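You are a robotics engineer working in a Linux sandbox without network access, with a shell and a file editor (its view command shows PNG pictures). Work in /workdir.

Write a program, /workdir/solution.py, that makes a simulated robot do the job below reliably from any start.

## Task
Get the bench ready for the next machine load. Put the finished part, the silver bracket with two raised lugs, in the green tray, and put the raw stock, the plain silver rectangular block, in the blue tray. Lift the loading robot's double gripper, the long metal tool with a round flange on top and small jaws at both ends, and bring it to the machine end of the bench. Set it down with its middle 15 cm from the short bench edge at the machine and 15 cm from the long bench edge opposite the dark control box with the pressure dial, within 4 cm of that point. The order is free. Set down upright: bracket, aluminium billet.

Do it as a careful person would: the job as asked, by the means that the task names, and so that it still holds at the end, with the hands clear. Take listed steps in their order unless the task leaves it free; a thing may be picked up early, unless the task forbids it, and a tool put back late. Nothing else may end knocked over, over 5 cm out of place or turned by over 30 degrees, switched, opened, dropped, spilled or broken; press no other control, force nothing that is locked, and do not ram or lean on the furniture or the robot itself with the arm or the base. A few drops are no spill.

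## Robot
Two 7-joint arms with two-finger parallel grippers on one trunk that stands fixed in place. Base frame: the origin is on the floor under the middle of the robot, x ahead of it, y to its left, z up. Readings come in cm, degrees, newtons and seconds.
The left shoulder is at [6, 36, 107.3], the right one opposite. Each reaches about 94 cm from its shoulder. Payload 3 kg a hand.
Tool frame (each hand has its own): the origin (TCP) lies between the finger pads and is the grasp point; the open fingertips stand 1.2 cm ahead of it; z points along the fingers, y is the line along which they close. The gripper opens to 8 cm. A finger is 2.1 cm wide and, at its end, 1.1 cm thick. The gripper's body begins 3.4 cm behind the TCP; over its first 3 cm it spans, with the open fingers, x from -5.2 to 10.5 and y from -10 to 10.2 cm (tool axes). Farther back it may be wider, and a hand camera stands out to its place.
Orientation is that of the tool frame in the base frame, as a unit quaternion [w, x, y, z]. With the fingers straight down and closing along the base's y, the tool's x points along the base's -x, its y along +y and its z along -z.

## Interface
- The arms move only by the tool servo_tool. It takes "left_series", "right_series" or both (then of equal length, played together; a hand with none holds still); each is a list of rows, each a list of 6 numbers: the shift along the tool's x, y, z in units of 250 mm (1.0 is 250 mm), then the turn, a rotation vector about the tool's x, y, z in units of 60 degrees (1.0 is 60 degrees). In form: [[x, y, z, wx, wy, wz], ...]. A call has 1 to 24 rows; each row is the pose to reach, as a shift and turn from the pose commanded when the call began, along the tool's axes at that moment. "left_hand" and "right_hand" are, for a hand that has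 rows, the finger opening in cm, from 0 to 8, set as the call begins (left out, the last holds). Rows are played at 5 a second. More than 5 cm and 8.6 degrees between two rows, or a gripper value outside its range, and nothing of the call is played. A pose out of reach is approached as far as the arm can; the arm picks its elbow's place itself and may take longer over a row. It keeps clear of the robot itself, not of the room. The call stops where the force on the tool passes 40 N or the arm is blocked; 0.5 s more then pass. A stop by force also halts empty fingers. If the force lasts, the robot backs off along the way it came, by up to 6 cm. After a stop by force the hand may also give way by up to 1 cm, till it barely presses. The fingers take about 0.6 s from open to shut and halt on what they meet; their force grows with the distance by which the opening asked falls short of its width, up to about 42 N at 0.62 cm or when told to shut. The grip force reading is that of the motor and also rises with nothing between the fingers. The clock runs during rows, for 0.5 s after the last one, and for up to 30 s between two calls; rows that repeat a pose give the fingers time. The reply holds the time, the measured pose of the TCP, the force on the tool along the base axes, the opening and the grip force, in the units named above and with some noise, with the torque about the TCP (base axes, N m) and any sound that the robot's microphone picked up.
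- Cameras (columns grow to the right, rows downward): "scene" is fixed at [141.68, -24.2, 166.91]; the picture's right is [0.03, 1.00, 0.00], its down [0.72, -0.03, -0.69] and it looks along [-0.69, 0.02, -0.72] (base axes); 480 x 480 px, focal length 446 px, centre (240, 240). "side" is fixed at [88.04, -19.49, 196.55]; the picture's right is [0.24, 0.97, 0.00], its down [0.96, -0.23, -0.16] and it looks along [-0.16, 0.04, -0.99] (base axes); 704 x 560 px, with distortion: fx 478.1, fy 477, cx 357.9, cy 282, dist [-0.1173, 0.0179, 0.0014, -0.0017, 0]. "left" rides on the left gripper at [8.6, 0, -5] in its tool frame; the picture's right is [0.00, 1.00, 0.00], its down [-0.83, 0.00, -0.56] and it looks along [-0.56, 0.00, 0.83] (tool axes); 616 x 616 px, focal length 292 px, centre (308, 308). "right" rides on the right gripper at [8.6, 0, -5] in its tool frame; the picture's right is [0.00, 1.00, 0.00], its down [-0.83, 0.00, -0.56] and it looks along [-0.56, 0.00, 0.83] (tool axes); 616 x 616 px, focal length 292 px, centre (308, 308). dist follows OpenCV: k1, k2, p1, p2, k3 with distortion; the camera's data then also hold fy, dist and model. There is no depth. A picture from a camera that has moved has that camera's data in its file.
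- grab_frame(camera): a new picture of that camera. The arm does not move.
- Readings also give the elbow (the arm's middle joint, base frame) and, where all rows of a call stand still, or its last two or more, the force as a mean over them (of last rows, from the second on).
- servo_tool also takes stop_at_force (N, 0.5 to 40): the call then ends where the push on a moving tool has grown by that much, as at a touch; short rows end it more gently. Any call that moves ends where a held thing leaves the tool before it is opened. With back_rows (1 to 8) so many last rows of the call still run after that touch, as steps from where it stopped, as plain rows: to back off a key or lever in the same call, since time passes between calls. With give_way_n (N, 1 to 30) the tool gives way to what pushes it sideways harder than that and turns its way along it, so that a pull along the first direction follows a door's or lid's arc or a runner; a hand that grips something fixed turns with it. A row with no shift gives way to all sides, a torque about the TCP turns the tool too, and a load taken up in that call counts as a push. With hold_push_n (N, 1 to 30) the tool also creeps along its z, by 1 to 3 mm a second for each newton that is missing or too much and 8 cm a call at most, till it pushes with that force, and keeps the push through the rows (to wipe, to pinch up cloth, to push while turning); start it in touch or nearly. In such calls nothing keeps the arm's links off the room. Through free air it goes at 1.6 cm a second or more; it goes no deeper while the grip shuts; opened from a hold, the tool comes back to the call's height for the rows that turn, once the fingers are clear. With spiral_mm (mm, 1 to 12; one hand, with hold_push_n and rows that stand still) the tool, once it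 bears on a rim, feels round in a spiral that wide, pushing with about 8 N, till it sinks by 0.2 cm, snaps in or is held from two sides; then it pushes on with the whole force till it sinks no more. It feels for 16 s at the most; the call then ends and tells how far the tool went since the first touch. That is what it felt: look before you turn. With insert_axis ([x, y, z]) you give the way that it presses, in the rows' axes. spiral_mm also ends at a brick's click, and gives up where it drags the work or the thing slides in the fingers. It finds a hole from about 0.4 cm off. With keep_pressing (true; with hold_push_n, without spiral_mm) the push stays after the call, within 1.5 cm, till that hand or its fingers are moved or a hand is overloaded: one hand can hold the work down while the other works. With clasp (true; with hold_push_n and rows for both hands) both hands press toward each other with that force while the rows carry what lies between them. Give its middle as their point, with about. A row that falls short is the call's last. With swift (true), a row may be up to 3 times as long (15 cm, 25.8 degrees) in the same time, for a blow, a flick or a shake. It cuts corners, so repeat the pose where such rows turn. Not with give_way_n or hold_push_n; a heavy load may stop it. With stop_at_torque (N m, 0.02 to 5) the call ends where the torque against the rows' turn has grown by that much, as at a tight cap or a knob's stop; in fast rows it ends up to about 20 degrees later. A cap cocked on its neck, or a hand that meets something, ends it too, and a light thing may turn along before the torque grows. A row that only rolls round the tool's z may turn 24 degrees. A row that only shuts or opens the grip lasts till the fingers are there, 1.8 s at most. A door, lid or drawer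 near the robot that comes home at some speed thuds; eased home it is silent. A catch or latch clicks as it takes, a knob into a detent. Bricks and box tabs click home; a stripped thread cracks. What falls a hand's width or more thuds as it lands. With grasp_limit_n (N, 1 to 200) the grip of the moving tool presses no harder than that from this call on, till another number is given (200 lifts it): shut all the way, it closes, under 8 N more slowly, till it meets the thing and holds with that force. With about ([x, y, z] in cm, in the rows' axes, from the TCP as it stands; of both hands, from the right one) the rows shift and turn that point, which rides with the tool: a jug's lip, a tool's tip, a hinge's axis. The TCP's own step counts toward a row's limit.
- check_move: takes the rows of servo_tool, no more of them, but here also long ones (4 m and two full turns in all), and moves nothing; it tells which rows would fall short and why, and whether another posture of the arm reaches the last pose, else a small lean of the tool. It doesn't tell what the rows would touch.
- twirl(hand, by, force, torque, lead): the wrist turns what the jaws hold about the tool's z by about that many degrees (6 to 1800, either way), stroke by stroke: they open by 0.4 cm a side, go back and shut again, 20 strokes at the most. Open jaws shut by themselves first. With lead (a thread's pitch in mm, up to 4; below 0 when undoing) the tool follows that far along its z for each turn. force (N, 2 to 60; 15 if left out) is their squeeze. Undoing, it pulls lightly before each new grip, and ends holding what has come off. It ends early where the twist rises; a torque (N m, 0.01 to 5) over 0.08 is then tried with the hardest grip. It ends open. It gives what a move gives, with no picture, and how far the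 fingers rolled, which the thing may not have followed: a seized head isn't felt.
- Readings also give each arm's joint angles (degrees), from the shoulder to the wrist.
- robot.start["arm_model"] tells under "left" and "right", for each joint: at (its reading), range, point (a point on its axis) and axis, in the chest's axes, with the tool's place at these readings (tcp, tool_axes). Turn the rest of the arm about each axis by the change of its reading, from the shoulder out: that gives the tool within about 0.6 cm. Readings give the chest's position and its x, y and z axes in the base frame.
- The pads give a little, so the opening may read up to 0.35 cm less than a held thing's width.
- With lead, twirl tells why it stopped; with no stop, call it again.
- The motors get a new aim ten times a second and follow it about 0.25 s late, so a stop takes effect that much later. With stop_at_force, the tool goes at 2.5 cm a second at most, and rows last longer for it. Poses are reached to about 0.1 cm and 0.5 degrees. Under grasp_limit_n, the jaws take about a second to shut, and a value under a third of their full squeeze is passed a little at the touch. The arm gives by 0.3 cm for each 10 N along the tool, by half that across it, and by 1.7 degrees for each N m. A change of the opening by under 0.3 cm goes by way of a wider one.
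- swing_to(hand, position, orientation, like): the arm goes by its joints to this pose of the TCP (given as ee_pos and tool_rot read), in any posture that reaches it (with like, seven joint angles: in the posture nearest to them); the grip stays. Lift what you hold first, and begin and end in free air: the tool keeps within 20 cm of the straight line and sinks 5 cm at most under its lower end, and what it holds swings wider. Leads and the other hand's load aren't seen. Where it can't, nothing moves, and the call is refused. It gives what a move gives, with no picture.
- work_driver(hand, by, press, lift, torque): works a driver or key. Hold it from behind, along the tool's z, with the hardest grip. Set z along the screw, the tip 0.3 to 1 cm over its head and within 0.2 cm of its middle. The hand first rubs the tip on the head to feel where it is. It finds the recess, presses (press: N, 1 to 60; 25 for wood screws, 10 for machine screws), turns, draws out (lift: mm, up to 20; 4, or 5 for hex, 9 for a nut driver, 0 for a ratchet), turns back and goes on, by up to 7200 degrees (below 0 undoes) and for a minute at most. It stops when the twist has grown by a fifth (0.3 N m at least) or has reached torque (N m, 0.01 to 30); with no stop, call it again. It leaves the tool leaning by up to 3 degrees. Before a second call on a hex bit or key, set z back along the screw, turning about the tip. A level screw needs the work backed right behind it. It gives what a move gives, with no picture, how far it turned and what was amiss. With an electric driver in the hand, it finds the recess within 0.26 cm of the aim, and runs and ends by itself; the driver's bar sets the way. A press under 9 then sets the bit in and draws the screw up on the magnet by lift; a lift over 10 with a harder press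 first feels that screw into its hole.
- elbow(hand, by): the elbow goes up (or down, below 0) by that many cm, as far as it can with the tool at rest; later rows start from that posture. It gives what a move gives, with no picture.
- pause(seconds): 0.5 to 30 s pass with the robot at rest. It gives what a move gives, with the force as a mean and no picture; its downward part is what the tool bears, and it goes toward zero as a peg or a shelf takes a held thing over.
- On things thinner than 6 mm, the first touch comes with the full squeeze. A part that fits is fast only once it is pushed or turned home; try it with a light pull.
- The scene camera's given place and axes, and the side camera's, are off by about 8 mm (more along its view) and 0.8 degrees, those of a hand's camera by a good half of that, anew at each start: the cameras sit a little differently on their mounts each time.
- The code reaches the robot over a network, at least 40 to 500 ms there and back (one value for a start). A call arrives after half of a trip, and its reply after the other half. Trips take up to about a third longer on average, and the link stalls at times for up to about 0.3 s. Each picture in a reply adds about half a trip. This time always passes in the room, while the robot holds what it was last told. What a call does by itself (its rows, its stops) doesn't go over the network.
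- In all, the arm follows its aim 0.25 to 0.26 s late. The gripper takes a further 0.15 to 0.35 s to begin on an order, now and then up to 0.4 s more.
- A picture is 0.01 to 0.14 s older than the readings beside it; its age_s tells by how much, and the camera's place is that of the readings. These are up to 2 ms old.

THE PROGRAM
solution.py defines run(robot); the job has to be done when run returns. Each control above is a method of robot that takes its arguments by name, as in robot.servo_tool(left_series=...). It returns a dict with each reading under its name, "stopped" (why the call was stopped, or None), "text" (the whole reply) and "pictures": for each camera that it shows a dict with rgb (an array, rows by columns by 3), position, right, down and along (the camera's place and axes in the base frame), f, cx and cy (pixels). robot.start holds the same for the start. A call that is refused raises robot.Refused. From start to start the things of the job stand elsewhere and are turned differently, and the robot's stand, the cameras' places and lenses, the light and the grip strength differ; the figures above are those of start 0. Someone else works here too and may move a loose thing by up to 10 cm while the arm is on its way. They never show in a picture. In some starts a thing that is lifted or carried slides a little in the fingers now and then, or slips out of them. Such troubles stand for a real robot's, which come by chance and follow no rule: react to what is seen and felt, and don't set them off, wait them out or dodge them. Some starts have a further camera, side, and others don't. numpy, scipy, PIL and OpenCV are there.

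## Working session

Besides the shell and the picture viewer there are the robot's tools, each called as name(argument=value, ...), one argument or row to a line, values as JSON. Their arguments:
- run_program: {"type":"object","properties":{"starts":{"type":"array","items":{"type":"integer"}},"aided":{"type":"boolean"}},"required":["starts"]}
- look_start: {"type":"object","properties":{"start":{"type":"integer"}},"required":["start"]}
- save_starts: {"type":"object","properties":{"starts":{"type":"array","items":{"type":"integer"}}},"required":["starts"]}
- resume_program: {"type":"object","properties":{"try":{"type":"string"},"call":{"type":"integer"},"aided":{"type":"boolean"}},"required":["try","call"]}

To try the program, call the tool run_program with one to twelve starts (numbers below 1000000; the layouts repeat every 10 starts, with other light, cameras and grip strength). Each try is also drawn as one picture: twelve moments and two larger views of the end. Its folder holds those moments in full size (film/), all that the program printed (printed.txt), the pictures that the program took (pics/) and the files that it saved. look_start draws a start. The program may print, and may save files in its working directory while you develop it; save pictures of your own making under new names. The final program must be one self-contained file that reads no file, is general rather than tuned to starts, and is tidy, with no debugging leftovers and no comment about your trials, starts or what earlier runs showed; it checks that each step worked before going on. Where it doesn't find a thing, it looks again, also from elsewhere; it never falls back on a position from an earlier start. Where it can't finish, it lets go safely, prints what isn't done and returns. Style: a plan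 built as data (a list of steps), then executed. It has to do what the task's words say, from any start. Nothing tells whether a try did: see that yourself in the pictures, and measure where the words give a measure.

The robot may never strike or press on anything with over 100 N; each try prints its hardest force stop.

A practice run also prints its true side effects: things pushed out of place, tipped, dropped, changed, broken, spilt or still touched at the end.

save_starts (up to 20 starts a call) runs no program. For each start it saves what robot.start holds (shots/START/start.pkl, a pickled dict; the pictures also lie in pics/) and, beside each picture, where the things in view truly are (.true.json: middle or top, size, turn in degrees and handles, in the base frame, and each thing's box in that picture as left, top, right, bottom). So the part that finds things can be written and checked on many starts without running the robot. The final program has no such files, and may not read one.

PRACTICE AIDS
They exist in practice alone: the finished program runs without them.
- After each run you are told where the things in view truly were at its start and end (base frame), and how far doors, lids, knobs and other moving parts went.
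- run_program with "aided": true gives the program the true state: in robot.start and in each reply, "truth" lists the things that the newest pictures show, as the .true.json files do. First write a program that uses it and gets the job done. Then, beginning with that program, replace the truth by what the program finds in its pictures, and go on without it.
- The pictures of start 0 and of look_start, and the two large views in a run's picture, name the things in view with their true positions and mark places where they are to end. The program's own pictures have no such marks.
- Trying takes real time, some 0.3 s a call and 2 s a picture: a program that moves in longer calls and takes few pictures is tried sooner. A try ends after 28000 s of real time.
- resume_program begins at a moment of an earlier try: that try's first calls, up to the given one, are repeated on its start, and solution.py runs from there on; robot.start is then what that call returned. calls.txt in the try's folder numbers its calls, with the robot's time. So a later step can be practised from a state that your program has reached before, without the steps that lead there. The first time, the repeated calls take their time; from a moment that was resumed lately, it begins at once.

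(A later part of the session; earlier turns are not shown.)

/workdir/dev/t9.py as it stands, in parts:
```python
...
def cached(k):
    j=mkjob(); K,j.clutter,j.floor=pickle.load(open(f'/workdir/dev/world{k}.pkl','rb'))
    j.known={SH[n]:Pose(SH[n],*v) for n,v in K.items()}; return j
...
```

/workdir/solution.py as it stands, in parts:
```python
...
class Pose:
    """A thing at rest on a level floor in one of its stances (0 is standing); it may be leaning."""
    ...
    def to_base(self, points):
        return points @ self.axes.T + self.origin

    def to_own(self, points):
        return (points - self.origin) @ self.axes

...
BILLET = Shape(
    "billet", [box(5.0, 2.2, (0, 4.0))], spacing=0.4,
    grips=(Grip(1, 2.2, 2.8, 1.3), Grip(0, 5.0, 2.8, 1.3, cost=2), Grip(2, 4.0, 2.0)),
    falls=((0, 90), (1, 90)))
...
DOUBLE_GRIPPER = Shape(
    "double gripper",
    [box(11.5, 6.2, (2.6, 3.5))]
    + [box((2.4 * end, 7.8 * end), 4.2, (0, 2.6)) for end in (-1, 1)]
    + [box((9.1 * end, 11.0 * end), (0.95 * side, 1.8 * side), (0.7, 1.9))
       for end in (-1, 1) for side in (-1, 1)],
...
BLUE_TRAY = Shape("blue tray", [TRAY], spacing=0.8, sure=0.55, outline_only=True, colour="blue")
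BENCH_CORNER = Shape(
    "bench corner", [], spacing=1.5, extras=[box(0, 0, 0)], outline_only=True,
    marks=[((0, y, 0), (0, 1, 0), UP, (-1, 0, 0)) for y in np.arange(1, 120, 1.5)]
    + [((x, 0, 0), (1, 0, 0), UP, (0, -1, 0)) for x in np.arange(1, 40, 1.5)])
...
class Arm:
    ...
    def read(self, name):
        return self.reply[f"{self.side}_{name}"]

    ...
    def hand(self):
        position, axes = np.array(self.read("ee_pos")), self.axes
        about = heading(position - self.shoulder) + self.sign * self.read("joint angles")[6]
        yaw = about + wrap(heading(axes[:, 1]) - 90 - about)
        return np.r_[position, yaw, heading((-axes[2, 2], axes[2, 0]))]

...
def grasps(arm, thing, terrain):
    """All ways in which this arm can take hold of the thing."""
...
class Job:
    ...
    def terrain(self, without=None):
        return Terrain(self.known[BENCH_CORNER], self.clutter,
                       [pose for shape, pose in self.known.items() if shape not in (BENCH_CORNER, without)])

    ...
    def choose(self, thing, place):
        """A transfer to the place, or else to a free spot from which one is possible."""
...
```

```bash
cd /workdir && cat dev/p6_job.py
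```

```text
# ---------------------------------------------------------------- doing the job

class Job:
    """What is known of the bench, and the steps that a plan is made of."""

    SURVEY = (("right", ((60, -45, 32, -25, 10), (68, -26, 28, -75, 10), (62, -12, 25, 0, -10),
                         (68, -45, 28, 70, 0), (70, -28, 30, 150, 20))),
              ("left", ((60, 28, 32, 10, 10), (64, 0, 28, 60, 10), (60, 0, 25, -15, -10),
                        (68, 20, 28, -80, 5))))

    def __init__(self, robot):
        self.arms = {side: Arm(robot, side) for side in ("right", "left")}
        self.active = None
        self.floor = bench_height([View(picture, np.zeros(6)) for name, picture
                                   in robot.start["pictures"].items() if name != "side"])
        self.known, self.not_set_down = {}, set()
        self.clutter = None
        self.surveys = 0

    # ---- moving about

    def travel(self, arm, hand):
        """Take an empty hand somewhere: first up and clear, then across with the fingers open."""
        route = arm.route_over(hand, self.floor + SAFE_HEIGHT)
        if arm.hand[2] < self.floor + 9.5:
            arm.follow([route.pop(0)], step=2.0)
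        arm.follow(route, gap=8)

    def park(self, arm):
        home = np.array([42.0, 44.0 * arm.sign, self.floor + 32, 0, 0])
        if np.abs(arm.hand - home).max() > 3:
            self.travel(arm, home)
            arm.straighten()

    def make_way(self, arm):
        """Park the other arm, so that this one has the bench to itself."""
        self.active = arm
        for other in self.arms.values():
            if other is not arm:
                self.park(other)

    def views_from(self, arm, hands):
        self.make_way(arm)
        views = []
        for hand in hands:
            try:
                self.travel(arm, hand)
                arm.straighten()
            except Halted as halt:
                print(f"a viewpoint was not reached: {halt}")
            views.append(arm.look())
        return views

    # ---- finding things

    def terrain(self, without=None):
        return Terrain(self.known[BENCH_CORNER], self.clutter,
                       [pose for shape, pose in self.known.items() if shape not in (BENCH_CORNER, without)])

    def floor_at(self, xy):
        in_tray = any((abs(self.known[tray].to_own(np.r_[xy, 0])) < TRAY_INSIDE[1])[:2].all()
                      for tray in TRAYS)
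        return self.floor + in_tray * TRAY_INSIDE[1, 2]

    def calibrate(self, views, reaches):
        """Fit the cameras' mounts, the bench's height and all that is known to the views."""
        poses = align([(pose, views) for pose in self.known.values()], reaches,
                      [arm.mount for arm in self.arms.values()])
        self.known = {pose.shape: pose for pose in poses}
        self.floor = self.known[GREEN_TRAY].floor

    def find_bench(self, views):
        """Note the trays and the bench's corner, and set the cameras right by them."""
        floor = bench_height(views)
        trays = [find_tray(tray, views, floor) for tray in TRAYS]
        if not all(trays):
            return False
        self.known = {tray.shape: tray for tray in trays}
        self.calibrate(views, (16, 12, 8, 5))
        found = (find_corner(views, self.floor, tray.xy) for tray in trays)
        corner = max(filter(None, found), key=lambda pose: pose.score, default=None)
        if not corner or any(agreement(self.known[tray], views) < tray.sure for tray in TRAYS):
            return False
        self.known[BENCH_CORNER] = corner
        self.calibrate(views, (12, 8, 5, 3))
        return True

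    def survey(self, wanted):
        """Look over the whole bench, from other places each time; gives the things not found."""
        shift = np.array([3, 4, 3, 15, 5]) * (0, 1, -1)[self.surveys % 3] + (0, 0, self.floor, 0, 0)
        self.surveys += 1
        views = [view for side, hands in self.SURVEY
                 for view in self.views_from(self.arms[side], hands + shift)]
        first = BENCH_CORNER not in self.known
        if first and not self.find_bench(views):
            return wanted
        self.watch_trays(views)
        doubtful = {}
        for shape in wanted:
            tiles = self.tiles(views, 10 if shape is DOUBLE_GRIPPER else 2)
            found = self.recognise(shape, views, tiles, shape.rests[:1] if first else shape.rests)
            if first and found and found[0].score > shape.sure + 0.05:
                self.known[shape] = found[0]
                self.calibrate(views, (5, 3))
            else:
                doubtful[shape] = found[:3]
        if first:
            self.map_clutter(views)
        return [shape for shape, found in doubtful.items()
                if not any(self.inspect(shape, pose.xy) for pose in found)]

    def map_clutter(self, views):
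        """Mark where no view shows bare bench and no known thing stands."""
        bare, _ = tint_map(views, "bare", workspace(Terrain.CELL, self.floor))
        self.clutter = np.zeros(bare.shape, bool)
        near_known = cv2.dilate(np.uint8(self.terrain().firm > 0), np.ones((7, 7))) > 0
        covered = np.uint8((bare < 0.25) & ~near_known)
        self.clutter = cv2.morphologyEx(covered, cv2.MORPH_OPEN, np.ones((3, 3))) > 0

    def on_bench(self, xy, margin):
        return (self.known[BENCH_CORNER].to_own(np.r_[xy, 0])[:2] > margin).all()

    def tiles(self, views, least, around=None, radius=np.inf):
        """Busy tiles on the bench that an arm can reach."""
        return [(*xy, self.floor_at(xy)) for xy in busy_tiles(views, self.floor, least)
                if self.on_bench(xy, -2)
                and min(np.hypot(*(arm.shoulder[:2] - xy)) for arm in self.arms.values()) < 100
                and (around is None or np.hypot(*(around - xy)) < radius)]

    def recognise(self, shape, views, tiles, attitudes):
        """Fitted poses of the thing in these tiles, the likeliest first."""
        def rated(pose):
            return replace(pose, score=pose.score * loneliness(pose, views))

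        def plausible(pose):
            return self.on_bench(pose.xy, 0) and colourful(pose, views) < 0.92

        rough = best_few(search(shape, views, tiles, attitudes), 60, 2, 15)
        rough = best_few(map(rated, filter(plausible, rough)), 12, 2, 25)
        found = [fitted(replace(pose, floor=self.floor_at(pose.xy)), views) for pose in rough]
        return sorted((pose for pose in found if plausible(pose) and not self.is_another(pose, views)),
                      key=lambda pose: -rated(pose).score)

    def is_another(self, pose, views):
        """Whether another thing that is known to be there explains the place better."""
        others = [other for shape, other in self.known.items() if shape in THINGS and shape is not pose.shape]
        return any(other.covers(pose.xy) and fitted(other, views).score > min(pose.score, other.shape.sure)
                   for other in others)

    def notice(self, shape, views, xy, radius):
        """Search the views around a place; note the thing if it is surely there."""
        terrain = self.terrain(shape)

        def certain(pose):
            doubt = 0.05 * pose.leaning + 0.15 * terrain.cluttered(pose.to_base(shape.points))
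            return pose.score > shape.sure + doubt

        def propped(pose):
            return terrain.highest(pose.to_base(shape.points)) > pose.floor + 1.5

        found = self.recognise(shape, views, self.tiles(views, 1, xy, radius), shape.rests)
        if not any(map(certain, found)):
            tiles = [(*pose.xy, pose.floor) for pose in found if propped(pose)]
            found = filter(propped, self.recognise(shape, views, tiles[:3], shape.leans))
        pose, before = next(filter(certain, found), None), self.known.get(shape)
        if not pose:
            return None
        if shape is BILLET and pose.stance and before:
            pose = fallen_from(before, pose)
        self.known[shape] = pose
        return pose

    def inspect(self, shape, xy, distance=30):
        """Look for the thing around a place, from two sides."""
        target = np.r_[xy, self.floor]
        arm = min(self.arms.values(),
                  key=lambda arm: np.linalg.norm(target - arm.shoulder) - 10 * (arm is self.active))
        views = self.views_from(arm, arm.viewpoints(target, distance, self.terrain().risk))
        if not views:
            return None
        self.watch_trays(views)
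        return self.notice(shape, views, xy, 0.6 * distance)

    def find(self, shape):
        """See the thing afresh: near where it last was, or else anywhere on the bench."""
        last = self.known.get(shape)
        if last and any(self.inspect(shape, last.xy, distance) for distance in (30, 40)):
            return True
        return any(not self.survey([shape]) for _ in range(2))

    def watch_trays(self, views):
        """Follow the trays that these views show, in case one has been moved."""
        for shape in TRAYS:
            before, now = self.known[shape], find_tray(shape, views, self.floor)
            if now and np.linalg.norm(now.xy - before.xy) < 20:
                now = fitted(now, views, slack=1.6)
                if now.score > max(shape.sure, agreement(before, views) + 0.15):
                    self.known[shape] = now

    # ---- moving things

    def target(self, place):
        if place in TRAYS:
            return InTray(self.known[place])
        return AtPoint(self.known[BENCH_CORNER].to_base(np.array([*place, 0.0])))

    def choose(self, thing, place):
        """A transfer to the place, or else to a free spot from which one is possible."""
        terrain, target, arms = self.terrain(thing.shape), self.target(place), self.arms.values()
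        if thing.upright:
            for transfer in transfers(arms, thing, target, terrain)[:10]:
                if self.playable(transfer, terrain):
                    return transfer, target
        middle = target.spots(np.zeros((1, 3)))[0].mean(0)
        last = min(arms, key=lambda arm: np.linalg.norm(middle - arm.shoulder))
        spot = OnFreeBench(terrain, thing.xy, last.shoulder)

        def leads_on(result):
            if result.stance:
                return any(onward.result.stance == 0 for onward in transfers(arms, result, spot, terrain))
            return not thing.upright or transfers([last], result, target, terrain)

        for transfer in transfers(arms, thing, spot, terrain)[:20]:
            if leads_on(transfer.result) and self.playable(transfer, terrain):
                return transfer, spot
        return None, None

    def playable(self, transfer, terrain):
        grasp = transfer.grasp
        self.make_way(grasp.arm)
        return grasp.arm.can_follow(
            grasp.arm.route_over(grasp.lookout, self.floor + SAFE_HEIGHT)
            + [grasp.hand] + transfer.carry(terrain, grasp.hand) + [transfer.hand])

    def still_there(self, grasp):
        """The grasp, corrected by a new picture; fails if the thing is not where it was."""
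        views = [grasp.arm.look()]
        seen = fitted(grasp.thing, views)
        if seen.score < seen.shape.sure or not alike(seen, grasp.thing, 0.8, 8):
            raise Halted("it is not where it was")
        return grasp.follows(seen)

    def pick_up(self, grasp):
        arm = grasp.arm
        self.travel(arm, grasp.lookout)
        grasp = self.still_there(grasp)
        arm.follow([raised(grasp.hand, 4.5)], step=2.5)
        grasp = self.still_there(grasp)
        arm.follow([raised(grasp.hand, 4.0)], gap=grasp.opening)
        if arm.lower(grasp.hand, force=5, step=0.4) and arm.hand[2] > grasp.hand[2] + 0.5:
            raise Halted("the fingers met something on the way down")
        arm.set_fingers(0)
        if abs(arm.gap - grasp.width) > 0.9:
            arm.set_fingers(grasp.opening)
            raise Halted("the fingers did not close on it")
        return replace(grasp, hand=np.r_[arm.hand[:3], grasp.hand[3:]])

    @staticmethod
    def holding(grasp):
        return grasp.arm.gap > max(grasp.width - 1.2, 0.3)

    def carry(self, transfer, place, target):
        """Bring the held thing above its place, following a tray that has been moved."""
        grasp, arm = transfer.grasp, transfer.grasp.arm
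        shape = grasp.thing.shape
        for _ in range(4):
            lifted, *onward = transfer.carry(self.terrain(shape), arm.hand)
            arm.follow([lifted], step=CARRY_STEP)
            arm.follow(onward, step=CARRY_STEP)
            if not self.holding(grasp):
                raise Halted("it slipped out of the fingers")
            if not isinstance(target, InTray):
                return transfer
            held = [grasp.carried(shape.hull, raised(arm.hand, slide)) for slide in (0, -1)]
            self.watch_trays([arm.look(held)])
            if alike(self.known[place], target.tray, 0.5, 4):
                return transfer
            terrain, target = self.terrain(shape), self.target(place)
            transfer = transfer_to(target, grasp, terrain)
            if not transfer:
                target = OnFreeBench(terrain, arm.hand[:2], arm.shoulder)
                transfer = transfer_to(target, grasp, terrain)
            if not transfer:
                break
        raise Halted("its place keeps changing")

    def set_down(self, grasp, hand):
        """Lower the held thing till the bench bears it, and let go."""
        arm = grasp.arm
        force = 3 + max(-arm.read("ft_force")[2], 0)
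        touched = (arm.lower(raised(hand, 1.8), force + 1, step=0.4)
                   or arm.lower(raised(hand, -1.2), force, step=0.15))
        if not self.holding(grasp):
            raise Halted("it slipped out of the fingers")
        if not touched or arm.hand[2] > hand[2] + 1.9:
            raise Halted("it did not come to stand where it should")
        self.let_go(grasp)

    def let_go(self, grasp):
        grasp.arm.set_fingers(grasp.release)
        grasp.arm.follow([raised(grasp.arm.hand, 5)], step=1.5)

    def recover(self, grasp):
        """After a halt: set down what is still held, or else note about where it was lost."""
        arm, shape = grasp.arm, grasp.thing.shape
        way_back = grasp.hand[:2] - arm.hand[:2]
        shift = unit(way_back) * min(np.linalg.norm(way_back), STOPPING_WAY) - way_back
        self.known[shape] = grasp.thing.nudged(*shift, arm.hand[3] - grasp.hand[3])
        if self.holding(grasp):
            terrain = self.terrain(shape)
            transfer = transfer_to(OnFreeBench(terrain, arm.hand[:2], arm.shoulder), grasp, terrain)
            if transfer:
                with suppress(Halted):
                    arm.follow(transfer.carry(terrain, arm.hand), step=CARRY_STEP)
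                    self.known[shape] = transfer.result
            arm.lower(raised(arm.hand, self.floor + 1.5 - arm.hand[2]), force=4, step=0.3)
            self.let_go(grasp)

    def move(self, transfer, place, target):
        """Carry out one transfer; gives whether the thing was then seen where it was put."""
        grasp, shape = self.pick_up(transfer.grasp), transfer.grasp.thing.shape
        hand = raised(transfer.hand, grasp.hand[2] - transfer.grasp.hand[2])
        self.not_set_down.add(shape)
        try:
            transfer = self.carry(replace(transfer, grasp=grasp, hand=hand), place, target)
            self.set_down(grasp, transfer.hand)
        except Halted:
            self.recover(grasp)
            raise
        self.not_set_down.remove(shape)
        self.known[shape] = transfer.result
        views = self.views_from(grasp.arm, [raised(replace(grasp, hand=transfer.hand).lookout, 3)])
        self.watch_trays(views)
        return bool(self.notice(shape, views, transfer.result.xy, 8))

    # ---- the steps

    def look_around(self):
        missing = THINGS
        for _ in range(3):
            missing = missing and self.survey(missing)
        return not missing

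    def bring(self, shape, place):
        """Get the thing to its place, whatever happens to it on the way."""
        seen = shape in self.known
        for _ in range(ATTEMPTS):
            if not (seen or self.find(shape)):
                return False
            if self.target(place).holds(self.known[shape]) and shape not in self.not_set_down:
                return True
            try:
                transfer, target = self.choose(self.known[shape], place)
                if not transfer:
                    print(f"{shape.name}: no way to move it was found")
                    return False
                seen = self.move(transfer, place, target)
            except Halted as halt:
                print(f"{shape.name}: {halt}; looking again")
                seen = False
        return False

    def confirm(self, shape, place):
        """See that the thing is still at its place, and bring it back if it is not."""
        return self.find(shape) and self.bring(shape, place)

    def stand_clear(self):
        for arm in self.arms.values():
            self.park(arm)
        return True


ERRANDS = [(DOUBLE_GRIPPER, (15.0, 15.0)), (BILLET, BLUE_TRAY), (BRACKET, GREEN_TRAY)]
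PLAN = ([("look over the bench", Job.look_around, ())]
        + [(f"bring the {shape.name} to its place", Job.bring, (shape, place)) for shape, place in ERRANDS]
        + [(f"see the {shape.name} at its place", Job.confirm, (shape, place)) for shape, place in ERRANDS]
        + [("take the hands clear", Job.stand_clear, ())])


def run(robot):
    job = Job(robot)
    for title, step, arguments in PLAN:
        try:
            done = step(job, *arguments)
        except Halted as halt:
            print(f"{title}: {halt}")
            done = False
        print(f"{'done' if done else 'NOT DONE'}: {title}")
```

View /workdir/runs/016_start59/film.png

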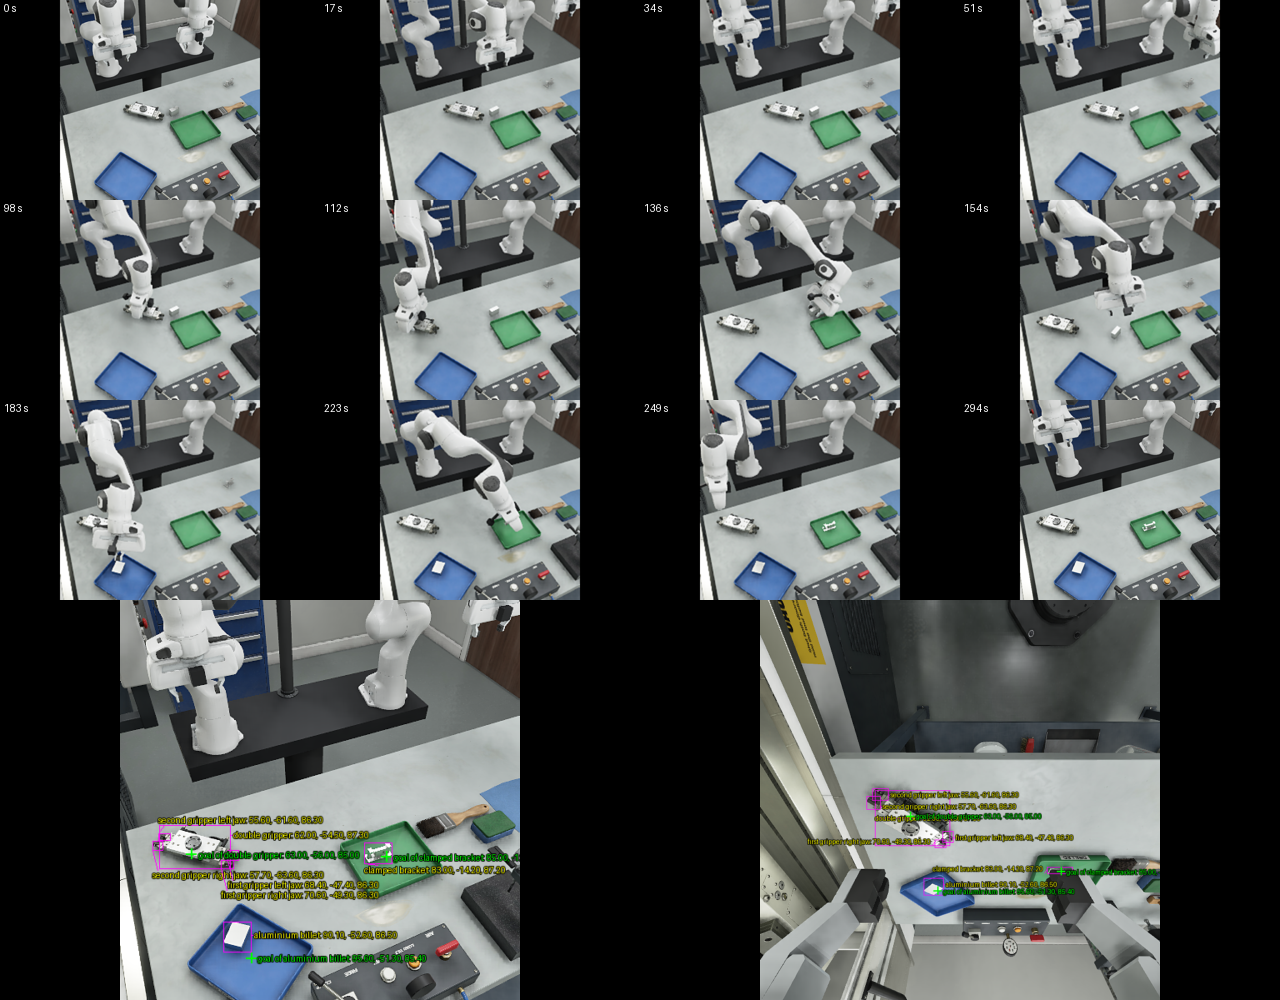

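```bash
cd /workdir && cat dev/p4_arm.py dev/p2_shapes.py dev/p1_geometry.py
```

```text
# ---------------------------------------------------------------- the arms

class Halted(Exception):
    """A motion did not end as it was meant to."""


def tool_axes(yaw, tilt):
    """Fingers down; the camera looks toward the yaw, and a positive tilt raises it."""
    return turn(2, yaw) @ np.diag([-1.0, 1.0, -1.0]) @ turn(1, tilt)


def raised(hand, by):
    return hand + (0, 0, by, 0, 0)


class Arm:
    """One arm. A hand pose is [x, y, z, yaw, tilt]; the yaw counts whole turns of the wrist."""

    STRETCH, FOLD, TOOL_LENGTH, WRIST_OFFSET = 71.0, 30.0, 20.7, 8.8
    WRIST_RANGE, ELBOW_DRIFT = (-195, 100), 10

    def __init__(self, robot, side):
        self.robot, self.side, self.reply = robot, side, robot.start
        self.sign = 1 if side == "left" else -1
        self.shoulder = np.array([6.0, 36.0 * self.sign, 107.3])
        self.mount = np.zeros(6)

    def read(self, name):
        return self.reply[f"{self.side}_{name}"]

    @property
    def gap(self):
        return self.read("finger_gap")

    @property
    def axes(self):
        return Rotation.from_quat(np.roll(self.read("tool_rot"), -1)).as_matrix()

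    @property
    def hand(self):
        position, axes = np.array(self.read("ee_pos")), self.axes
        about = heading(position - self.shoulder) + self.sign * self.read("joint angles")[6]
        yaw = about + wrap(heading(axes[:, 1]) - 90 - about)
        return np.r_[position, yaw, heading((-axes[2, 2], axes[2, 0]))]

    def wrist_distance(self, positions, yaw, tilt):
        fingers = tool_axes(yaw, tilt)[:, 2]
        flange = positions - self.TOOL_LENGTH * fingers - self.shoulder
        forearm = unit(flange * (1, 1, 0)) - 0.27 * UP
        offset = unit(forearm - (forearm @ fingers)[..., None] * fingers)
        return np.linalg.norm(flange - self.WRIST_OFFSET * offset, axis=-1)

    def reaches(self, positions, yaw, tilt):
        distance = self.wrist_distance(positions, yaw, tilt)
        wrist = self.sign * (yaw - heading((positions - self.shoulder).T))
        return ((self.FOLD < distance) & (distance < self.STRETCH)
                & (self.WRIST_RANGE[0] < wrist) & (wrist < self.WRIST_RANGE[1]))

    def drawn_in(self, hand, spare=1.0):
        """The pose, drawn toward the shoulder as far as the arm's reach demands."""
        for _ in range(3):
            excess = max(self.wrist_distance(hand[:3], *hand[3:]) + spare - self.STRETCH, 0)
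            hand = hand - np.r_[excess * unit((hand[:3] - self.shoulder)[:2]), 0, 0, 0]
        return hand

    def route(self, start, goal):
        """Waypoints after the start, as straight as the reach allows."""
        change = goal - start
        count = int(max(np.linalg.norm(change[:3]) / 14, np.linalg.norm(change[3:]) / 30)) + 1
        return [self.drawn_in(start + change * k / count) for k in range(1, count)] + [goal]

    def route_over(self, goal, height):
        """Waypoints from here to the goal that cross the bench at this height or above."""
        start, end = (self.drawn_in(raised(hand, max(height - hand[2], 0)), 0) for hand in (self.hand, goal))
        return [start] + self.route(start, end) + [goal]

    def _rows(self, hands):
        """Hand poses as rows for the servo; their turns go on smoothly beyond half a turn."""
        position, axes = self.hand[:3], self.axes
        rows, turned = [], np.zeros(3)
        for hand in hands:
            short = Rotation.from_matrix(axes.T @ tool_axes(*hand[3:])).as_rotvec(degrees=True)
            turned = short if np.linalg.norm(short - turned) < 180 else short - 360 * unit(short)
            rows.append(np.r_[(hand[:3] - position) @ axes / 25, turned / 60].tolist())
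        return rows

    def can_follow(self, waypoints):
        chosen = np.unique(np.linspace(0, len(waypoints) - 1, 24).round().astype(int))
        try:
            reply = self.robot.check_move(**{f"{self.side}_series": self._rows(waypoints[k] for k in chosen)})
        except self.robot.Refused:
            return False
        return "fall short" not in reply["text"]

    def servo(self, rows, gap=None, **options):
        """One call of the servo; gives the reason for a stop, if there was one."""
        options[f"{self.side}_series"] = rows
        if gap is not None:
            options[f"{self.side}_hand"] = float(gap)
        try:
            self.reply = self.robot.servo_tool(**options)
        except self.robot.Refused as refusal:
            raise Halted(f"a move was refused: {refusal}") from refusal
        return self.reply["stopped"]

    def play(self, hands, gap=None, **options):
        return self.servo(self._rows(hands), gap, **options)

    def follow(self, waypoints, step=4.0, gap=None):
        """Move through the waypoints, easing into and out of each call, and check the arrival."""
        self.level()
        path = np.vstack([self.hand, *waypoints])
        legs = np.diff(path, axis=0)
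        rows = np.maximum(np.linalg.norm(legs[:, :3], axis=1) / step,
                          np.linalg.norm(legs[:, 3:], axis=1) / (1.6 * step))
        marks = np.r_[0, np.cumsum(rows + 1e-6)]
        bounds = np.linspace(0, marks[-1], int(marks[-1] / 20) + 2)
        for begin, end in zip(bounds, bounds[1:]):
            start, count = self.hand, int(end - begin) + 3
            paces = np.minimum(np.minimum(np.arange(count), np.arange(count)[::-1]) / 3 + 1 / 3, 1)
            if paces.sum() < end - begin:
                paces = np.ones(count)
            stops = np.r_[begin + (end - begin) * np.cumsum(paces) / paces.sum(), end]
            stopped = self.play(np.transpose([np.interp(stops, marks, column) for column in path.T]), gap)
            if stopped:
                if "blocked" in stopped:
                    self.back_off(start)
                raise Halted(stopped)
        miss = self.hand - path[-1]
        if np.linalg.norm(miss[:3]) > 1.0 or np.linalg.norm(miss[3:]) > 4.0:
            raise Halted("the hand fell short")

    def level(self):
        """Take out a sideways lean that a halted move has left in the hand."""
        row = np.array(self._rows([self.hand])[0])
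        count = int(np.linalg.norm(row[3:]) * 60 / 3)
        if count:
            self.servo(np.linspace(0 * row, row, min(count, 23) + 2)[1:].tolist())

    def back_off(self, toward):
        """Retrace a few centimetres, so that the arm does not stay leaning on something."""
        way = toward - self.hand
        share = 4 / max(np.linalg.norm(way[:3]), np.linalg.norm(way[3:]) / 4, 4)
        self.play(np.linspace(self.hand, self.hand + share * way, 5)[1:])

    def straighten(self):
        """Bring an elbow that has drifted to the side back over the line to the hand."""
        joints = self.read("joint angles")
        if abs(joints[2]) > self.ELBOW_DRIFT:
            like = [-self.sign * heading(self.hand[:3] - self.shoulder), joints[1], 0.0, *joints[3:]]
            with suppress(self.robot.Refused):
                self.reply = self.robot.swing_to(hand=self.side, position=self.read("ee_pos"),
                                                 orientation=self.read("tool_rot"), like=like)

    def lower(self, goal, force, step):
        """Go straight to the goal, or till a touch; gives whether there was one."""
        start = self.hand
        count = min(int(np.linalg.norm((goal - start)[:3]) / step) + 1, 24)
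        return bool(self.play(np.linspace(start, goal, count + 1)[1:], stop_at_force=force))

    def set_fingers(self, gap):
        self.play([self.hand] * 5, gap)

    def look(self, held=()):
        """A view from the hand's camera without the hand and the points that it holds."""
        picture = self.robot.grab_frame(camera=self.side)["pictures"][self.side]
        body, _, _, *fingers = hand_solids(self.gap)
        hidden = [corners(solid) @ self.axes.T + self.hand[:3] for solid in [body, *fingers]]
        return View(picture, self.mount, hidden + list(held))

    def viewpoints(self, target, distance, risk):
        """Two hand poses, not far from the present one, that show the target from two sides."""
        ranked = []
        about = heading(target - self.shoulder)
        for wrist, tilt in itertools.product(range(-180, 91, 15), (-15, 10, 30)):
            yaw = about + self.sign * wrist
            axes = tool_axes(yaw, tilt)
            hand = self.drawn_in(np.r_[target - axes @ (CAMERA + distance * CAMERA_AXIS), yaw, tilt], 2)
            ray = unit(target - hand[:3] - axes @ CAMERA)
            off_axis, oblique = np.degrees(np.arccos(np.clip([ray @ axes @ CAMERA_AXIS, -ray[2]], -1, 1)))
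            cost = 2 * off_axis + abs(oblique - 25) + 0.1 * abs(yaw - self.hand[3]) + risk(hand)
            if self.reaches(hand[:3], yaw, tilt) and cost < np.inf:
                ranked.append((cost, hand))
        hands = [hand for _, hand in sorted(ranked, key=lambda entry: entry[0])]
        return hands[:1] + [hand for hand in hands if 40 < abs(hand[3] - hands[0][3]) < 95][:1]


# ---------------------------------------------------------------- what the things look like

@dataclass(frozen=True)
class Grip:
    """The fingers close along this axis of a thing, on this width.

    They aim at this height of the thing; if it stands, their tips stay this far above its foot.
    """
    axis: int
    width: float
    height: float
    tips: float = 0.0
    cost: float = 0.0


class Shape:
    """A thing as boxes: x along its length, z up, the origin in the middle of its foot.

    Marks are further edge points and extras further solids that show no straight edges.
    Falls are the turns (axis, angle) that lead from upright to its other stances.
    Rests and leans are its attitudes (stance, roll, pitch) on a flat floor and against a rim.
    Sure is the agreement with the pictures above which the thing counts as seen.
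    """

    def __init__(self, name, boxes, spacing, marks=(), extras=(), grips=(), falls=(),
                 sure=0.42, outline_only=False, colour=None):
        self.name, self.spacing, self.grips, self.sure = name, spacing, grips, sure
        self.outline_only, self.colour = outline_only, colour
        self.boxes = np.reshape(boxes, (-1, 2, 3))
        self.solids = list(boxes) + list(extras)
        self.hull = np.vstack([corners(solid) for solid in self.solids])
        self.stances = [np.eye(3)] + [turn(*fall) for fall in falls]
        self.rests = [(stance, 0, 0) for stance in range(len(self.stances))]
        self.leans = [(stance, *slant) for stance, _, _ in self.rests for angle in (-40, -20, 20, 40)
                      for slant in ((angle, 0), (0, angle))]
        samples = [sample for solid in boxes for sample in self._edges(solid, spacing)] + list(marks)
        self.points, self.tangents, *self.faces = np.array(samples, float).transpose(1, 0, 2)

    @staticmethod
    def _edges(solid, spacing):
        """Points along a box's edges, each with its direction and its two faces' normals."""
        axes = np.eye(3)
        for along, i, j in itertools.product(range(3), (0, 1), (0, 1)):
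            a, b = (along + 1) % 3, (along + 2) % 3
            stops = np.linspace(*solid[:, along], int(np.ptp(solid[:, along]) / spacing) + 1)
            for stop in (stops[1:] + stops[:-1]) / 2:
                point = axes[along] * stop + axes[a] * solid[i, a] + axes[b] * solid[j, b]
                yield point, axes[along], axes[a] * (2 * i - 1), axes[b] * (2 * j - 1)

    def showing(self, eye):
        """Which edge points an eye sees."""
        rays = eye - self.points
        first, second = ((rays * face).sum(1) > 0 for face in self.faces)
        if self.outline_only:
            return first ^ second
        walls = self.boxes + np.array([[0.03], [-0.03]])
        hits = (walls[:, :, None] - self.points) / (rays + 1e-9)
        enter, leave = hits.min(1).max(-1), hits.max(1).min(-1)
        return (first | second) & ~((enter < leave) & (leave > 0)).any(0)


@dataclass(frozen=True)
class Pose:
    """A thing at rest on a level floor in one of its stances (0 is standing); it may be leaning."""
    shape: Shape
    x: float
    y: float
    yaw: float
    floor: float
    stance: int = 0
    roll: float = 0.0
    pitch: float = 0.0
    score: float = 0.0

    @property
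    def xy(self):
        return np.array([self.x, self.y])

    @property
    def leaning(self):
        return bool(self.roll or self.pitch)

    @property
    def upright(self):
        return not (self.stance or self.leaning)

    @cached_property
    def axes(self):
        return turn(2, self.yaw) @ turn(0, self.roll) @ turn(1, self.pitch) @ self.shape.stances[self.stance]

    @cached_property
    def origin(self):
        hull = self.shape.hull @ self.axes.T
        middle = self.axes[:, 2] * self.shape.hull[:, 2].max() / 2
        return np.array([self.x - middle[0], self.y - middle[1], self.floor - hull[:, 2].min()])

    def to_base(self, points):
        return points @ self.axes.T + self.origin

    def to_own(self, points):
        return (points - self.origin) @ self.axes

    def covers(self, xy):
        """Whether this place on the floor is under the thing or right beside it."""
        point, boxes = self.to_own(np.r_[xy, self.floor + 1.8]), self.shape.boxes
        return ((boxes[:, 0] - 1 < point) & (point < boxes[:, 1] + 1)).all(1).any()

    def nudged(self, x=0.0, y=0.0, yaw=0.0, roll=0.0, pitch=0.0, floor=0.0):
        return replace(self, x=self.x + x, y=self.y + y, yaw=self.yaw + yaw, roll=self.roll + roll,
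                       pitch=self.pitch + pitch, floor=self.floor + floor)


BILLET = Shape(
    "billet", [box(5.0, 2.2, (0, 4.0))], spacing=0.4,
    grips=(Grip(1, 2.2, 2.8, 1.3), Grip(0, 5.0, 2.8, 1.3, cost=2), Grip(2, 4.0, 2.0)),
    falls=((0, 90), (1, 90)))
BRACKET = Shape(
    "bracket",
    [box(6.6, 2.4, (0, 0.6)), box(5.6, 0.8, (0.6, 2.95))]
    + [box((1.9 * end, 2.9 * end), 1.4, (3.2, 3.6)) for end in (-1, 1)], spacing=0.4,
    grips=(Grip(1, 0.8, 2.8, 1.0), Grip(0, 5.8, 2.8, 1.7, cost=6), Grip(2, 3.1, 1.5)),
    falls=((0, 99.5),))
DOUBLE_GRIPPER = Shape(
    "double gripper",
    [box(11.5, 6.2, (2.6, 3.5))]
    + [box((2.4 * end, 7.8 * end), 4.2, (0, 2.6)) for end in (-1, 1)]
    + [box((9.1 * end, 11.0 * end), (0.95 * side, 1.8 * side), (0.7, 1.9))
       for end in (-1, 1) for side in (-1, 1)],
    spacing=0.7, extras=[box(13.0, 12.0, (0, 2.6)), box(4, 4, (3.5, 4.6))],
    marks=[(turn(2, angle) @ (radius, 0, 4.6), turn(2, angle)[:, 1], UP, UP)
           for radius, step in ((2.0, 20), (1.05, 40)) for angle in range(0, 360, step)],
    grips=(Grip(1, 6.2, 3.0, 2.2),), sure=0.27)
TRAY = box(16.4, 19.4, (0, 2.35))
TRAY_INSIDE = box(15.8, 18.8, (0, 0.4))
GREEN_TRAY = Shape("green tray", [TRAY], spacing=0.8, sure=0.55, outline_only=True, colour="green")
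BLUE_TRAY = Shape("blue tray", [TRAY], spacing=0.8, sure=0.55, outline_only=True, colour="blue")
BENCH_CORNER = Shape(
    "bench corner", [], spacing=1.5, extras=[box(0, 0, 0)], outline_only=True,
    marks=[((0, y, 0), (0, 1, 0), UP, (-1, 0, 0)) for y in np.arange(1, 120, 1.5)]
    + [((x, 0, 0), (1, 0, 0), UP, (0, -1, 0)) for x in np.arange(1, 40, 1.5)])
TRAYS, THINGS = (GREEN_TRAY, BLUE_TRAY), (DOUBLE_GRIPPER, BILLET, BRACKET)


"""Ready the loading bench: the double gripper to the machine end, two parts into their trays.

The things are found by fitting box models of them to the edges in the hand cameras' pictures.
Lengths are in cm and angles in degrees, in the robot's base frame unless said otherwise.
"""
import itertools
from contextlib import suppress
from dataclasses import dataclass, replace
from functools import cached_property, lru_cache

import cv2
import numpy as np
from scipy.optimize import least_squares
from scipy.spatial.transform import Rotation

UP = np.array([0.0, 0.0, 1.0])
WORKSPACE = ((30.0, 115.0), (-90.0, 75.0))
TILE = 6.0
MOUNT_STIFFNESS = 5.0
CAMERA, CAMERA_AXIS = np.array([8.6, 0, -5]), np.array([-0.563, 0, 0.826])
SAFE_HEIGHT = 12.0
LIFT = 5.0
CARRY_STEP = 1.5
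STOPPING_WAY = 6.0
ATTEMPTS = 12


# ---------------------------------------------------------------- geometry

def turn(axis, angle):
    """The matrix of a turn about the x, y or z axis (0, 1, 2)."""
    c, s = np.cos(np.radians(angle)), np.sin(np.radians(angle))
    a, b = (axis + 1) % 3, (axis + 2) % 3
    matrix = np.eye(3)
    matrix[a, a], matrix[a, b], matrix[b, a], matrix[b, b] = c, -s, s, c
    return matrix


def heading(vector):
    return np.degrees(np.arctan2(vector[1], vector[0]))


def wrap(angle, period=360):
    return (angle + period / 2) % period - period / 2


def unit(vectors):
    return vectors / (np.linalg.norm(vectors, axis=-1, keepdims=True) + 1e-9)


def box(x, y, z):
    """A box from its three spans; a single number is a size centred on zero."""
    return np.array([(-s / 2, s / 2) if np.isscalar(s) else sorted(s) for s in (x, y, z)]).T


def corners(solid):
    return np.array(list(itertools.product(*solid.T)))


def grid(xs, ys, z=0.0):
    """Points of a level grid, indexed [x, y]."""
    return np.stack(np.broadcast_arrays(np.asarray(xs)[:, None], np.asarray(ys), z), -1)
```

```bash
cd /workdir && cat dev/t9.py dev/t10.py dev/tipper.py dev/debug.py build.sh; ls dev; ls runs/016_start59/pics | tail -20
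```

```text
exec(open('/workdir/dev/tools.py').read())
exec(''.join(open(f).read() for f in sorted(glob.glob('/workdir/dev/p[4-6]_*.py'))))
import time
class R:
    start=pickle.load(open('/workdir/shots/3/start.pkl','rb'))
    Refused=Exception
def mkjob():
    j=Job.__new__(Job); j.arms={s:Arm(R,s) for s in ('right','left')}; j.active=None; j.known={}; j.not_set_down=set(); j.clutter=None; j.surveys=0
    j.playable=lambda *a:True
    return j
SH={s.name:s for s in (*TRAYS,*THINGS,BENCH_CORNER)}
def cached(k):
    j=mkjob(); K,j.clutter,j.floor=pickle.load(open(f'/workdir/dev/world{k}.pkl','rb'))
    j.known={SH[n]:Pose(SH[n],*v) for n,v in K.items()}; return j
if __name__=='__main__' and sys.argv[1:]==['make']:
  for k in range(10):
    run=[r for r in sorted(glob.glob('/workdir/runs/0*_start*')) if int(r.split('start')[1])%10==k and os.path.exists(r+'/log.pkl')][-1]
    j=mkjob(); L=pickle.load(open(run+'/log.pkl','rb'))[:9]; V=[mkview(r['pictures'][c],j.arms[c].mount,r['gap']) for n,c,r in L]; T=L[-1][2]['all']
    print(run,j.find_bench(V))
    for s,n in ((DOUBLE_GRIPPER,'dg'),(BILLET,'billet'),(BRACKET,'bracket')): j.known[s]=truepose(T,n)
    j.map_clutter(V)
    pickle.dump(({s.name:(p.x,p.y,p.yaw,p.floor) for s,p in j.known.items()},j.clutter,j.floor),open(f'/workdir/dev/world{k}.pkl','wb'))
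__name__='x'
exec(open('/workdir/dev/t9.py').read())
rng=np.random.default_rng(int(sys.argv[1]))
for it in range(int(sys.argv[2])):
    k=rng.integers(10); j=cached(k); shape,place=((BILLET,BLUE_TRAY),(BRACKET,GREEN_TRAY))[rng.integers(2)]
    c=j.known[BENCH_CORNER]; j.known[DOUBLE_GRIPPER]=replace(j.known[DOUBLE_GRIPPER],x=c.x+15,y=c.y+15)
    T=j.terrain(shape)
    while True:
        a,b=j.known[shape].xy,j.known[place].xy
        xy=a+(b-a)*rng.uniform(0,1)+rng.normal(0,5,2)
        th=Pose(shape,*xy,rng.uniform(0,360),j.floor_at(xy),rng.integers(1,len(shape.stances)))
        f,g=T.intrusion(th.to_base(underside(shape.solids)))
        if f<.1 and g<.1 and j.on_bench(xy,3): break
    s=f'{k} {shape.name} st{th.stance} ({th.x:.0f},{th.y:.0f}) {th.yaw:.0f}:'; t0=time.time()
    for n in range(5):
        j.known[shape]=th
        if j.target(place).holds(th): break
        tr,tg=j.choose(th,place)
        if not tr: s+=' NONE'; break
        th=tr.result; s+=f' {tr.grasp.arm.side[0]}>({th.x:.0f},{th.y:.0f})st{th.stance}c{tr.cost:.0f}'
    else: s+=' LOOP'
    print(s,f'{time.time()-t0:.0f}s',flush=True)

# ======== practice only: the harness itself lets each part fall over once
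_carry=Job.carry; _done=set()
_rng=np.random.default_rng()
def _tip(self,transfer,place,target):
    g=transfer.grasp; arm=g.arm; shape=g.thing.shape
    if shape is DOUBLE_GRIPPER or shape in _done: return _carry(self,transfer,place,target)
    _done.add(shape)
    way=transfer.carry(self.terrain(shape),arm.hand); arm.follow(way[:1],step=1.5)
    P=np.array(way); u=_rng.choice([.6,.7,.75,.8,.85,.9])*(len(P)-1); k=int(u)
    goal=np.array([np.interp(u,np.arange(len(P)),c) for c in P.T]); arm.follow(list(P[1:k+1])+[goal],step=3)
    s=_rng.choice([-1,1]); rows=[[0,0,0,s*a/60,0,0] for a in (6,12,18,24,24,24)]
    arm.reply=arm.robot.servo_tool(**{arm.side+'_series':rows})
    arm.reply=arm.robot.servo_tool(**{arm.side+'_series':[[0]*6]*5,arm.side+'_hand':5})
    arm.reply=arm.robot.servo_tool(**{arm.side+'_series':[[0,0,-.06,0,0,0]]*2+[[0,0,-.06,-s*a/60,0,0] for a in (6,12,18,24,24,24)],arm.side+'_hand':0})
    arm.set_fingers(0)
    raise Halted(f'tipped on purpose at {u:.1f}/{len(P)-1}')
Job.carry=_tip
PLAN=[p for p in PLAN if "double" not in p[0]]


# ======== development harness
import pickle, time, traceback, io, contextlib
_run=run
_NAMES={'billet':'aluminium billet','bracket':'clamped bracket','double gripper':'double gripper','green tray':'out tray','blue tray':'tray'}
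class Spy:
    def __init__(s,r): s._r=r; s.start=r.start; s.Refused=r.Refused; s.T={}; s.n=0; s.log=[]; s.t=0; s.last=r.start; s.note(r.start); s.elbow_y=0; s.arm=[]
    def note(s,r):
        for t in r.get('truth',[]):
            o=s.T.get(t['name']); c=t.get('centre',t.get('top'))
            if o and t['name'] in _NAMES.values() and (np.linalg.norm(np.subtract(c,o.get('centre',o.get('top'))))>.25 or abs(t.get('tilt',0)-o.get('tilt',0))>2): print(f"      truth {t['name']} {c} yaw {t.get('yaw')} tilt {t.get('tilt')}")
            s.T[t['name']]=t
    def __getattr__(s,name):
        f=getattr(s._r,name)
        def call(**kw):
            r=f(**kw); s.n+=1
            if name=='check_move':
                if 'short' in r['text']: print(f'    [{s.n}] check:',r['text'][:150])
            elif name=='grab_frame':
                s.note(r); c=kw['camera']; s.log.append((s.n,c,{'pictures':r['pictures'],'gap':s.last.get(c+'_finger_gap'),'all':dict(s.T),'mount':JOB.arms[c].mount.copy() if c in JOB.arms else None}))
            else:
                if name=='swing_to': kw={kw['hand']+'_series':0}
                s.arm.append(f"{s.n} {name} {r['t']} "+' '.join(f"{h} {np.round(r[h+'_ee_pos']).astype(int)} e {np.round(r[h+'_elbow']).astype(int)} j {np.round(r[h+'_joint angles']).astype(int)}" for h in ('left','right') if h+'_series' in kw))
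                s.last=r; s.t=r['t']; h='left' if 'left_series' in kw else 'right'; s.elbow_y=min(s.elbow_y,r['right_elbow'][1])
                if r['stopped'] or (h+'_hand' in kw and kw[h+'_hand']==0): print(f"    [{s.n}] t={s.t} {h} {r[h+'_ee_pos']} gap {r[h+'_finger_gap']} F {r[h+'_ft_force']} {(r['stopped'] or '').split(';')[0].replace('the force on the tool changed by as much as was asked','touch')}")
                extra=[l for l in r['text'].split('\n') if not l.startswith(('t:','left_','right_','chest','left joints','right joints','stopped'))]
                if extra: print(f'    [{s.n}] note',extra)
            return r
        return call
def _err(p):
    t=SPY.T.get(_NAMES.get(p.shape.name)); e=''
    if t:
        c=t.get('centre',t.get('top')); d=p.xy-c[:2]
        e=f" err {np.hypot(*d):.2f} {wrap(p.yaw-t['yaw']-(90 if p.shape is BRACKET else 0),180):.1f}"
    return f"{p.shape.name} ({p.x:.1f},{p.y:.1f}) yaw {p.yaw:.0f} st {p.stance} sc {p.score:.2f}{e}"
def _wrap(name,fn):
    old=getattr(Job,name)
    def new(self,*a,**k):
        t0=time.process_time(); r=old(self,*a,**k); fn(self,a,r,time.process_time()-t0); return r
    setattr(Job,name,new)
_wrap('survey',lambda j,a,r,t:print(f'  [{SPY.n}] survey {t:.0f}s floor {j.floor:.2f}','; '.join(_err(p) for p in j.known.values())))
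_wrap('recognise',lambda j,a,r,t:print(f'  [{SPY.n}] recognise {len(a[1])}v {len(a[2])}t {t:.0f}s',r and _err(r[0]),[(p.stance,round(float(p.score),2)) for p in r[1:] if not alike(p,r[0],1,10)][:3]))
_wrap('choose',lambda j,a,r,t:print(f'  [{SPY.n}] choose {t:.0f}s',r[0] and f"{r[0].grasp.arm.side} w {r[0].grasp.width} open {r[0].grasp.opening} pick {r[0].grasp.hand.round(1)} put {r[0].hand.round(1)} cost {r[0].cost:.1f} {type(r[1]).__name__}"))
_fitted=fitted
def _still(self,grasp,_old=Job.still_there):
    global fitted
    def f(*a): p=_fitted(*a); print(f'  [{SPY.n}] still?',_err(p)); return p
    fitted=f
    try: return _old(self,grasp)
    finally: fitted=_fitted
Job.still_there=_still
def _watch(self,views,_old=Job.watch_trays):
    b={t:self.known.get(t) for t in TRAYS}; _old(self,views)
    for t in TRAYS:
        if self.known.get(t) is not b[t]: print(f'  [{SPY.n}] tray update',_err(self.known[t]))
Job.watch_trays=_watch
_init=Job.__init__
def _i(self,r):
    global JOB
    JOB=self; _init(self,r)
Job.__init__=_i
def run(robot):
    global SPY
    SPY=Spy(robot); out=io.StringIO()
    try:
        with contextlib.redirect_stdout(out): _run(SPY)
    except Exception: out.write(traceback.format_exc())
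    out.write(f'elbow y min {SPY.elbow_y}\n')
    open('debug.txt','w').write(out.getvalue())
    open('arm.txt','w').write('\n'.join(SPY.arm))
    pickle.dump(SPY.log,open('log.pkl','wb'))
    print(' | '.join(l[:70] for l in out.getvalue().split('\n') if l and not l.startswith((' ','done','elbow')))[:600])
cd /workdir; cat dev/p[1-6]_*.py > solution.py; if [ "$1" = debug ]; then cat dev/debug.py >> solution.py; fi; python3 -c "import ast;ast.parse(open('solution.py').read())"; wc -l solution.py
bak1
base.py
cal0.py
debug.py
ed.py
look1.py
mount20.pkl
mount21.pkl
mount22.pkl
mount23.pkl
mount24.pkl
mount25.pkl
mount26.pkl
mount27.pkl
mount28.pkl
mount29.pkl
p1_geometry.py
p2_shapes.py
p3_vision.py
p4_arm.py
p5_plan.py
p6_job.py
t1.py
t10.py
t11.py
t2.py
t3.py
t4.py
t5.py
t6.py
t7.py
t8.py
t9.py
tipper.py
tools.py
world0.pkl
world1.pkl
world2.pkl
world3.pkl
world4.pkl
world5.pkl
world6.pkl
world7.pkl
world8.pkl
world9.pkl
100_right.json
100_right.png
102_right.json
102_right.png
111_right.json
111_right.png
120_right.json
120_right.png
124_right.json
124_right.png
126_right.json
126_right.png
129_right.json
129_right.png
131_right.json
131_right.png
133_right.json
133_right.png
136_right.json
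136_right.png
```

```bash
cd /workdir && export OMP_NUM_THREADS=1 OPENBLAS_NUM_THREADS=1 && cp solution.py dev/solution_run016.py && mkdir -p dev/bak2 && cp dev/p[1-6]_*.py dev/bak2/ && cat > dev/t12.py <<'E'
__name__='x'
exec(open('/workdir/dev/t9.py').read())
j=cached(9)
c=j.known[BENCH_CORNER]; j.known[DOUBLE_GRIPPER]=replace(j.known[DOUBLE_GRIPPER],x=62.8,y=-54.5)
print(j.known[BLUE_TRAY])
for yaw in (141,-39,51,231):
  for st in (1,):
    th=Pose(BILLET,90.1,-52.6,yaw,j.floor+.4,st)
    T=j.terrain(BILLET)
    print(yaw,'own',j.known[BLUE_TRAY].to_own(th.to_base(BILLET.hull))[:,:2].round(1).tolist()[::2])
    G=[g for a in j.arms.values() for g in grasps(a,th,T)]
    for g in G: print('  ',g.arm.side,g.width,g.opening,g.hand.round(1),round(g.cost,1))
    tr,tg=j.choose(th,BLUE_TRAY); print(tr and (tr.hand.round(1),tr.result.stance,tr.cost))
E
python3 dev/t12.py; cat runs/016_start59/calls.txt | sed -n 85,125p | cut -c1-220
```

```text
Pose(shape=<x.Shape object at 0x7fd7f00389d0>, x=np.float64(95.7734727953879), y=np.float64(-51.19037308848837), yaw=np.float64(123.76702722275161), floor=np.float64(85.13402721068951), stance=0, roll=0.0, pitch=0.0, score=0.0)
141 own [[-1.0, 6.7], [-1.0, 6.7], [3.8, 8.2], [3.8, 8.2]]
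None
-39 own [[5.0, 4.3], [5.0, 4.3], [0.2, 2.8], [0.2, 2.8]]
None
51 own [[3.2, 8.5], [3.2, 8.5], [4.6, 3.7], [4.6, 3.7]]
None
231 own [[0.8, 2.5], [0.8, 2.5], [-0.7, 7.3], [-0.7, 7.3]]
None
85 218.1 s servo_tool
86 222.4 s servo_tool
87 222.7 s grab_frame
88 228.1 s servo_tool
89 231.7 s servo_tool
90 233.4 s servo_tool
91 235.6 s servo_tool
92 237.4 s servo_tool
93 239.1 s servo_tool
94 240.4 s swing_to
95 240.6 s grab_frame
96 248.6 s servo_tool
97 249.9 s swing_to
98 250.2 s grab_frame
99 253.3 s servo_tool
100 253.5 s grab_frame
101 262.8 s servo_tool
102 263.1 s grab_frame
103 266.0 s servo_tool
104 266.2 s grab_frame
105 276.1 s servo_tool
106 276.3 s grab_frame
107 279.4 s servo_tool
108 279.6 s grab_frame
109 292.2 s servo_tool
110 293.5 s swing_to
```

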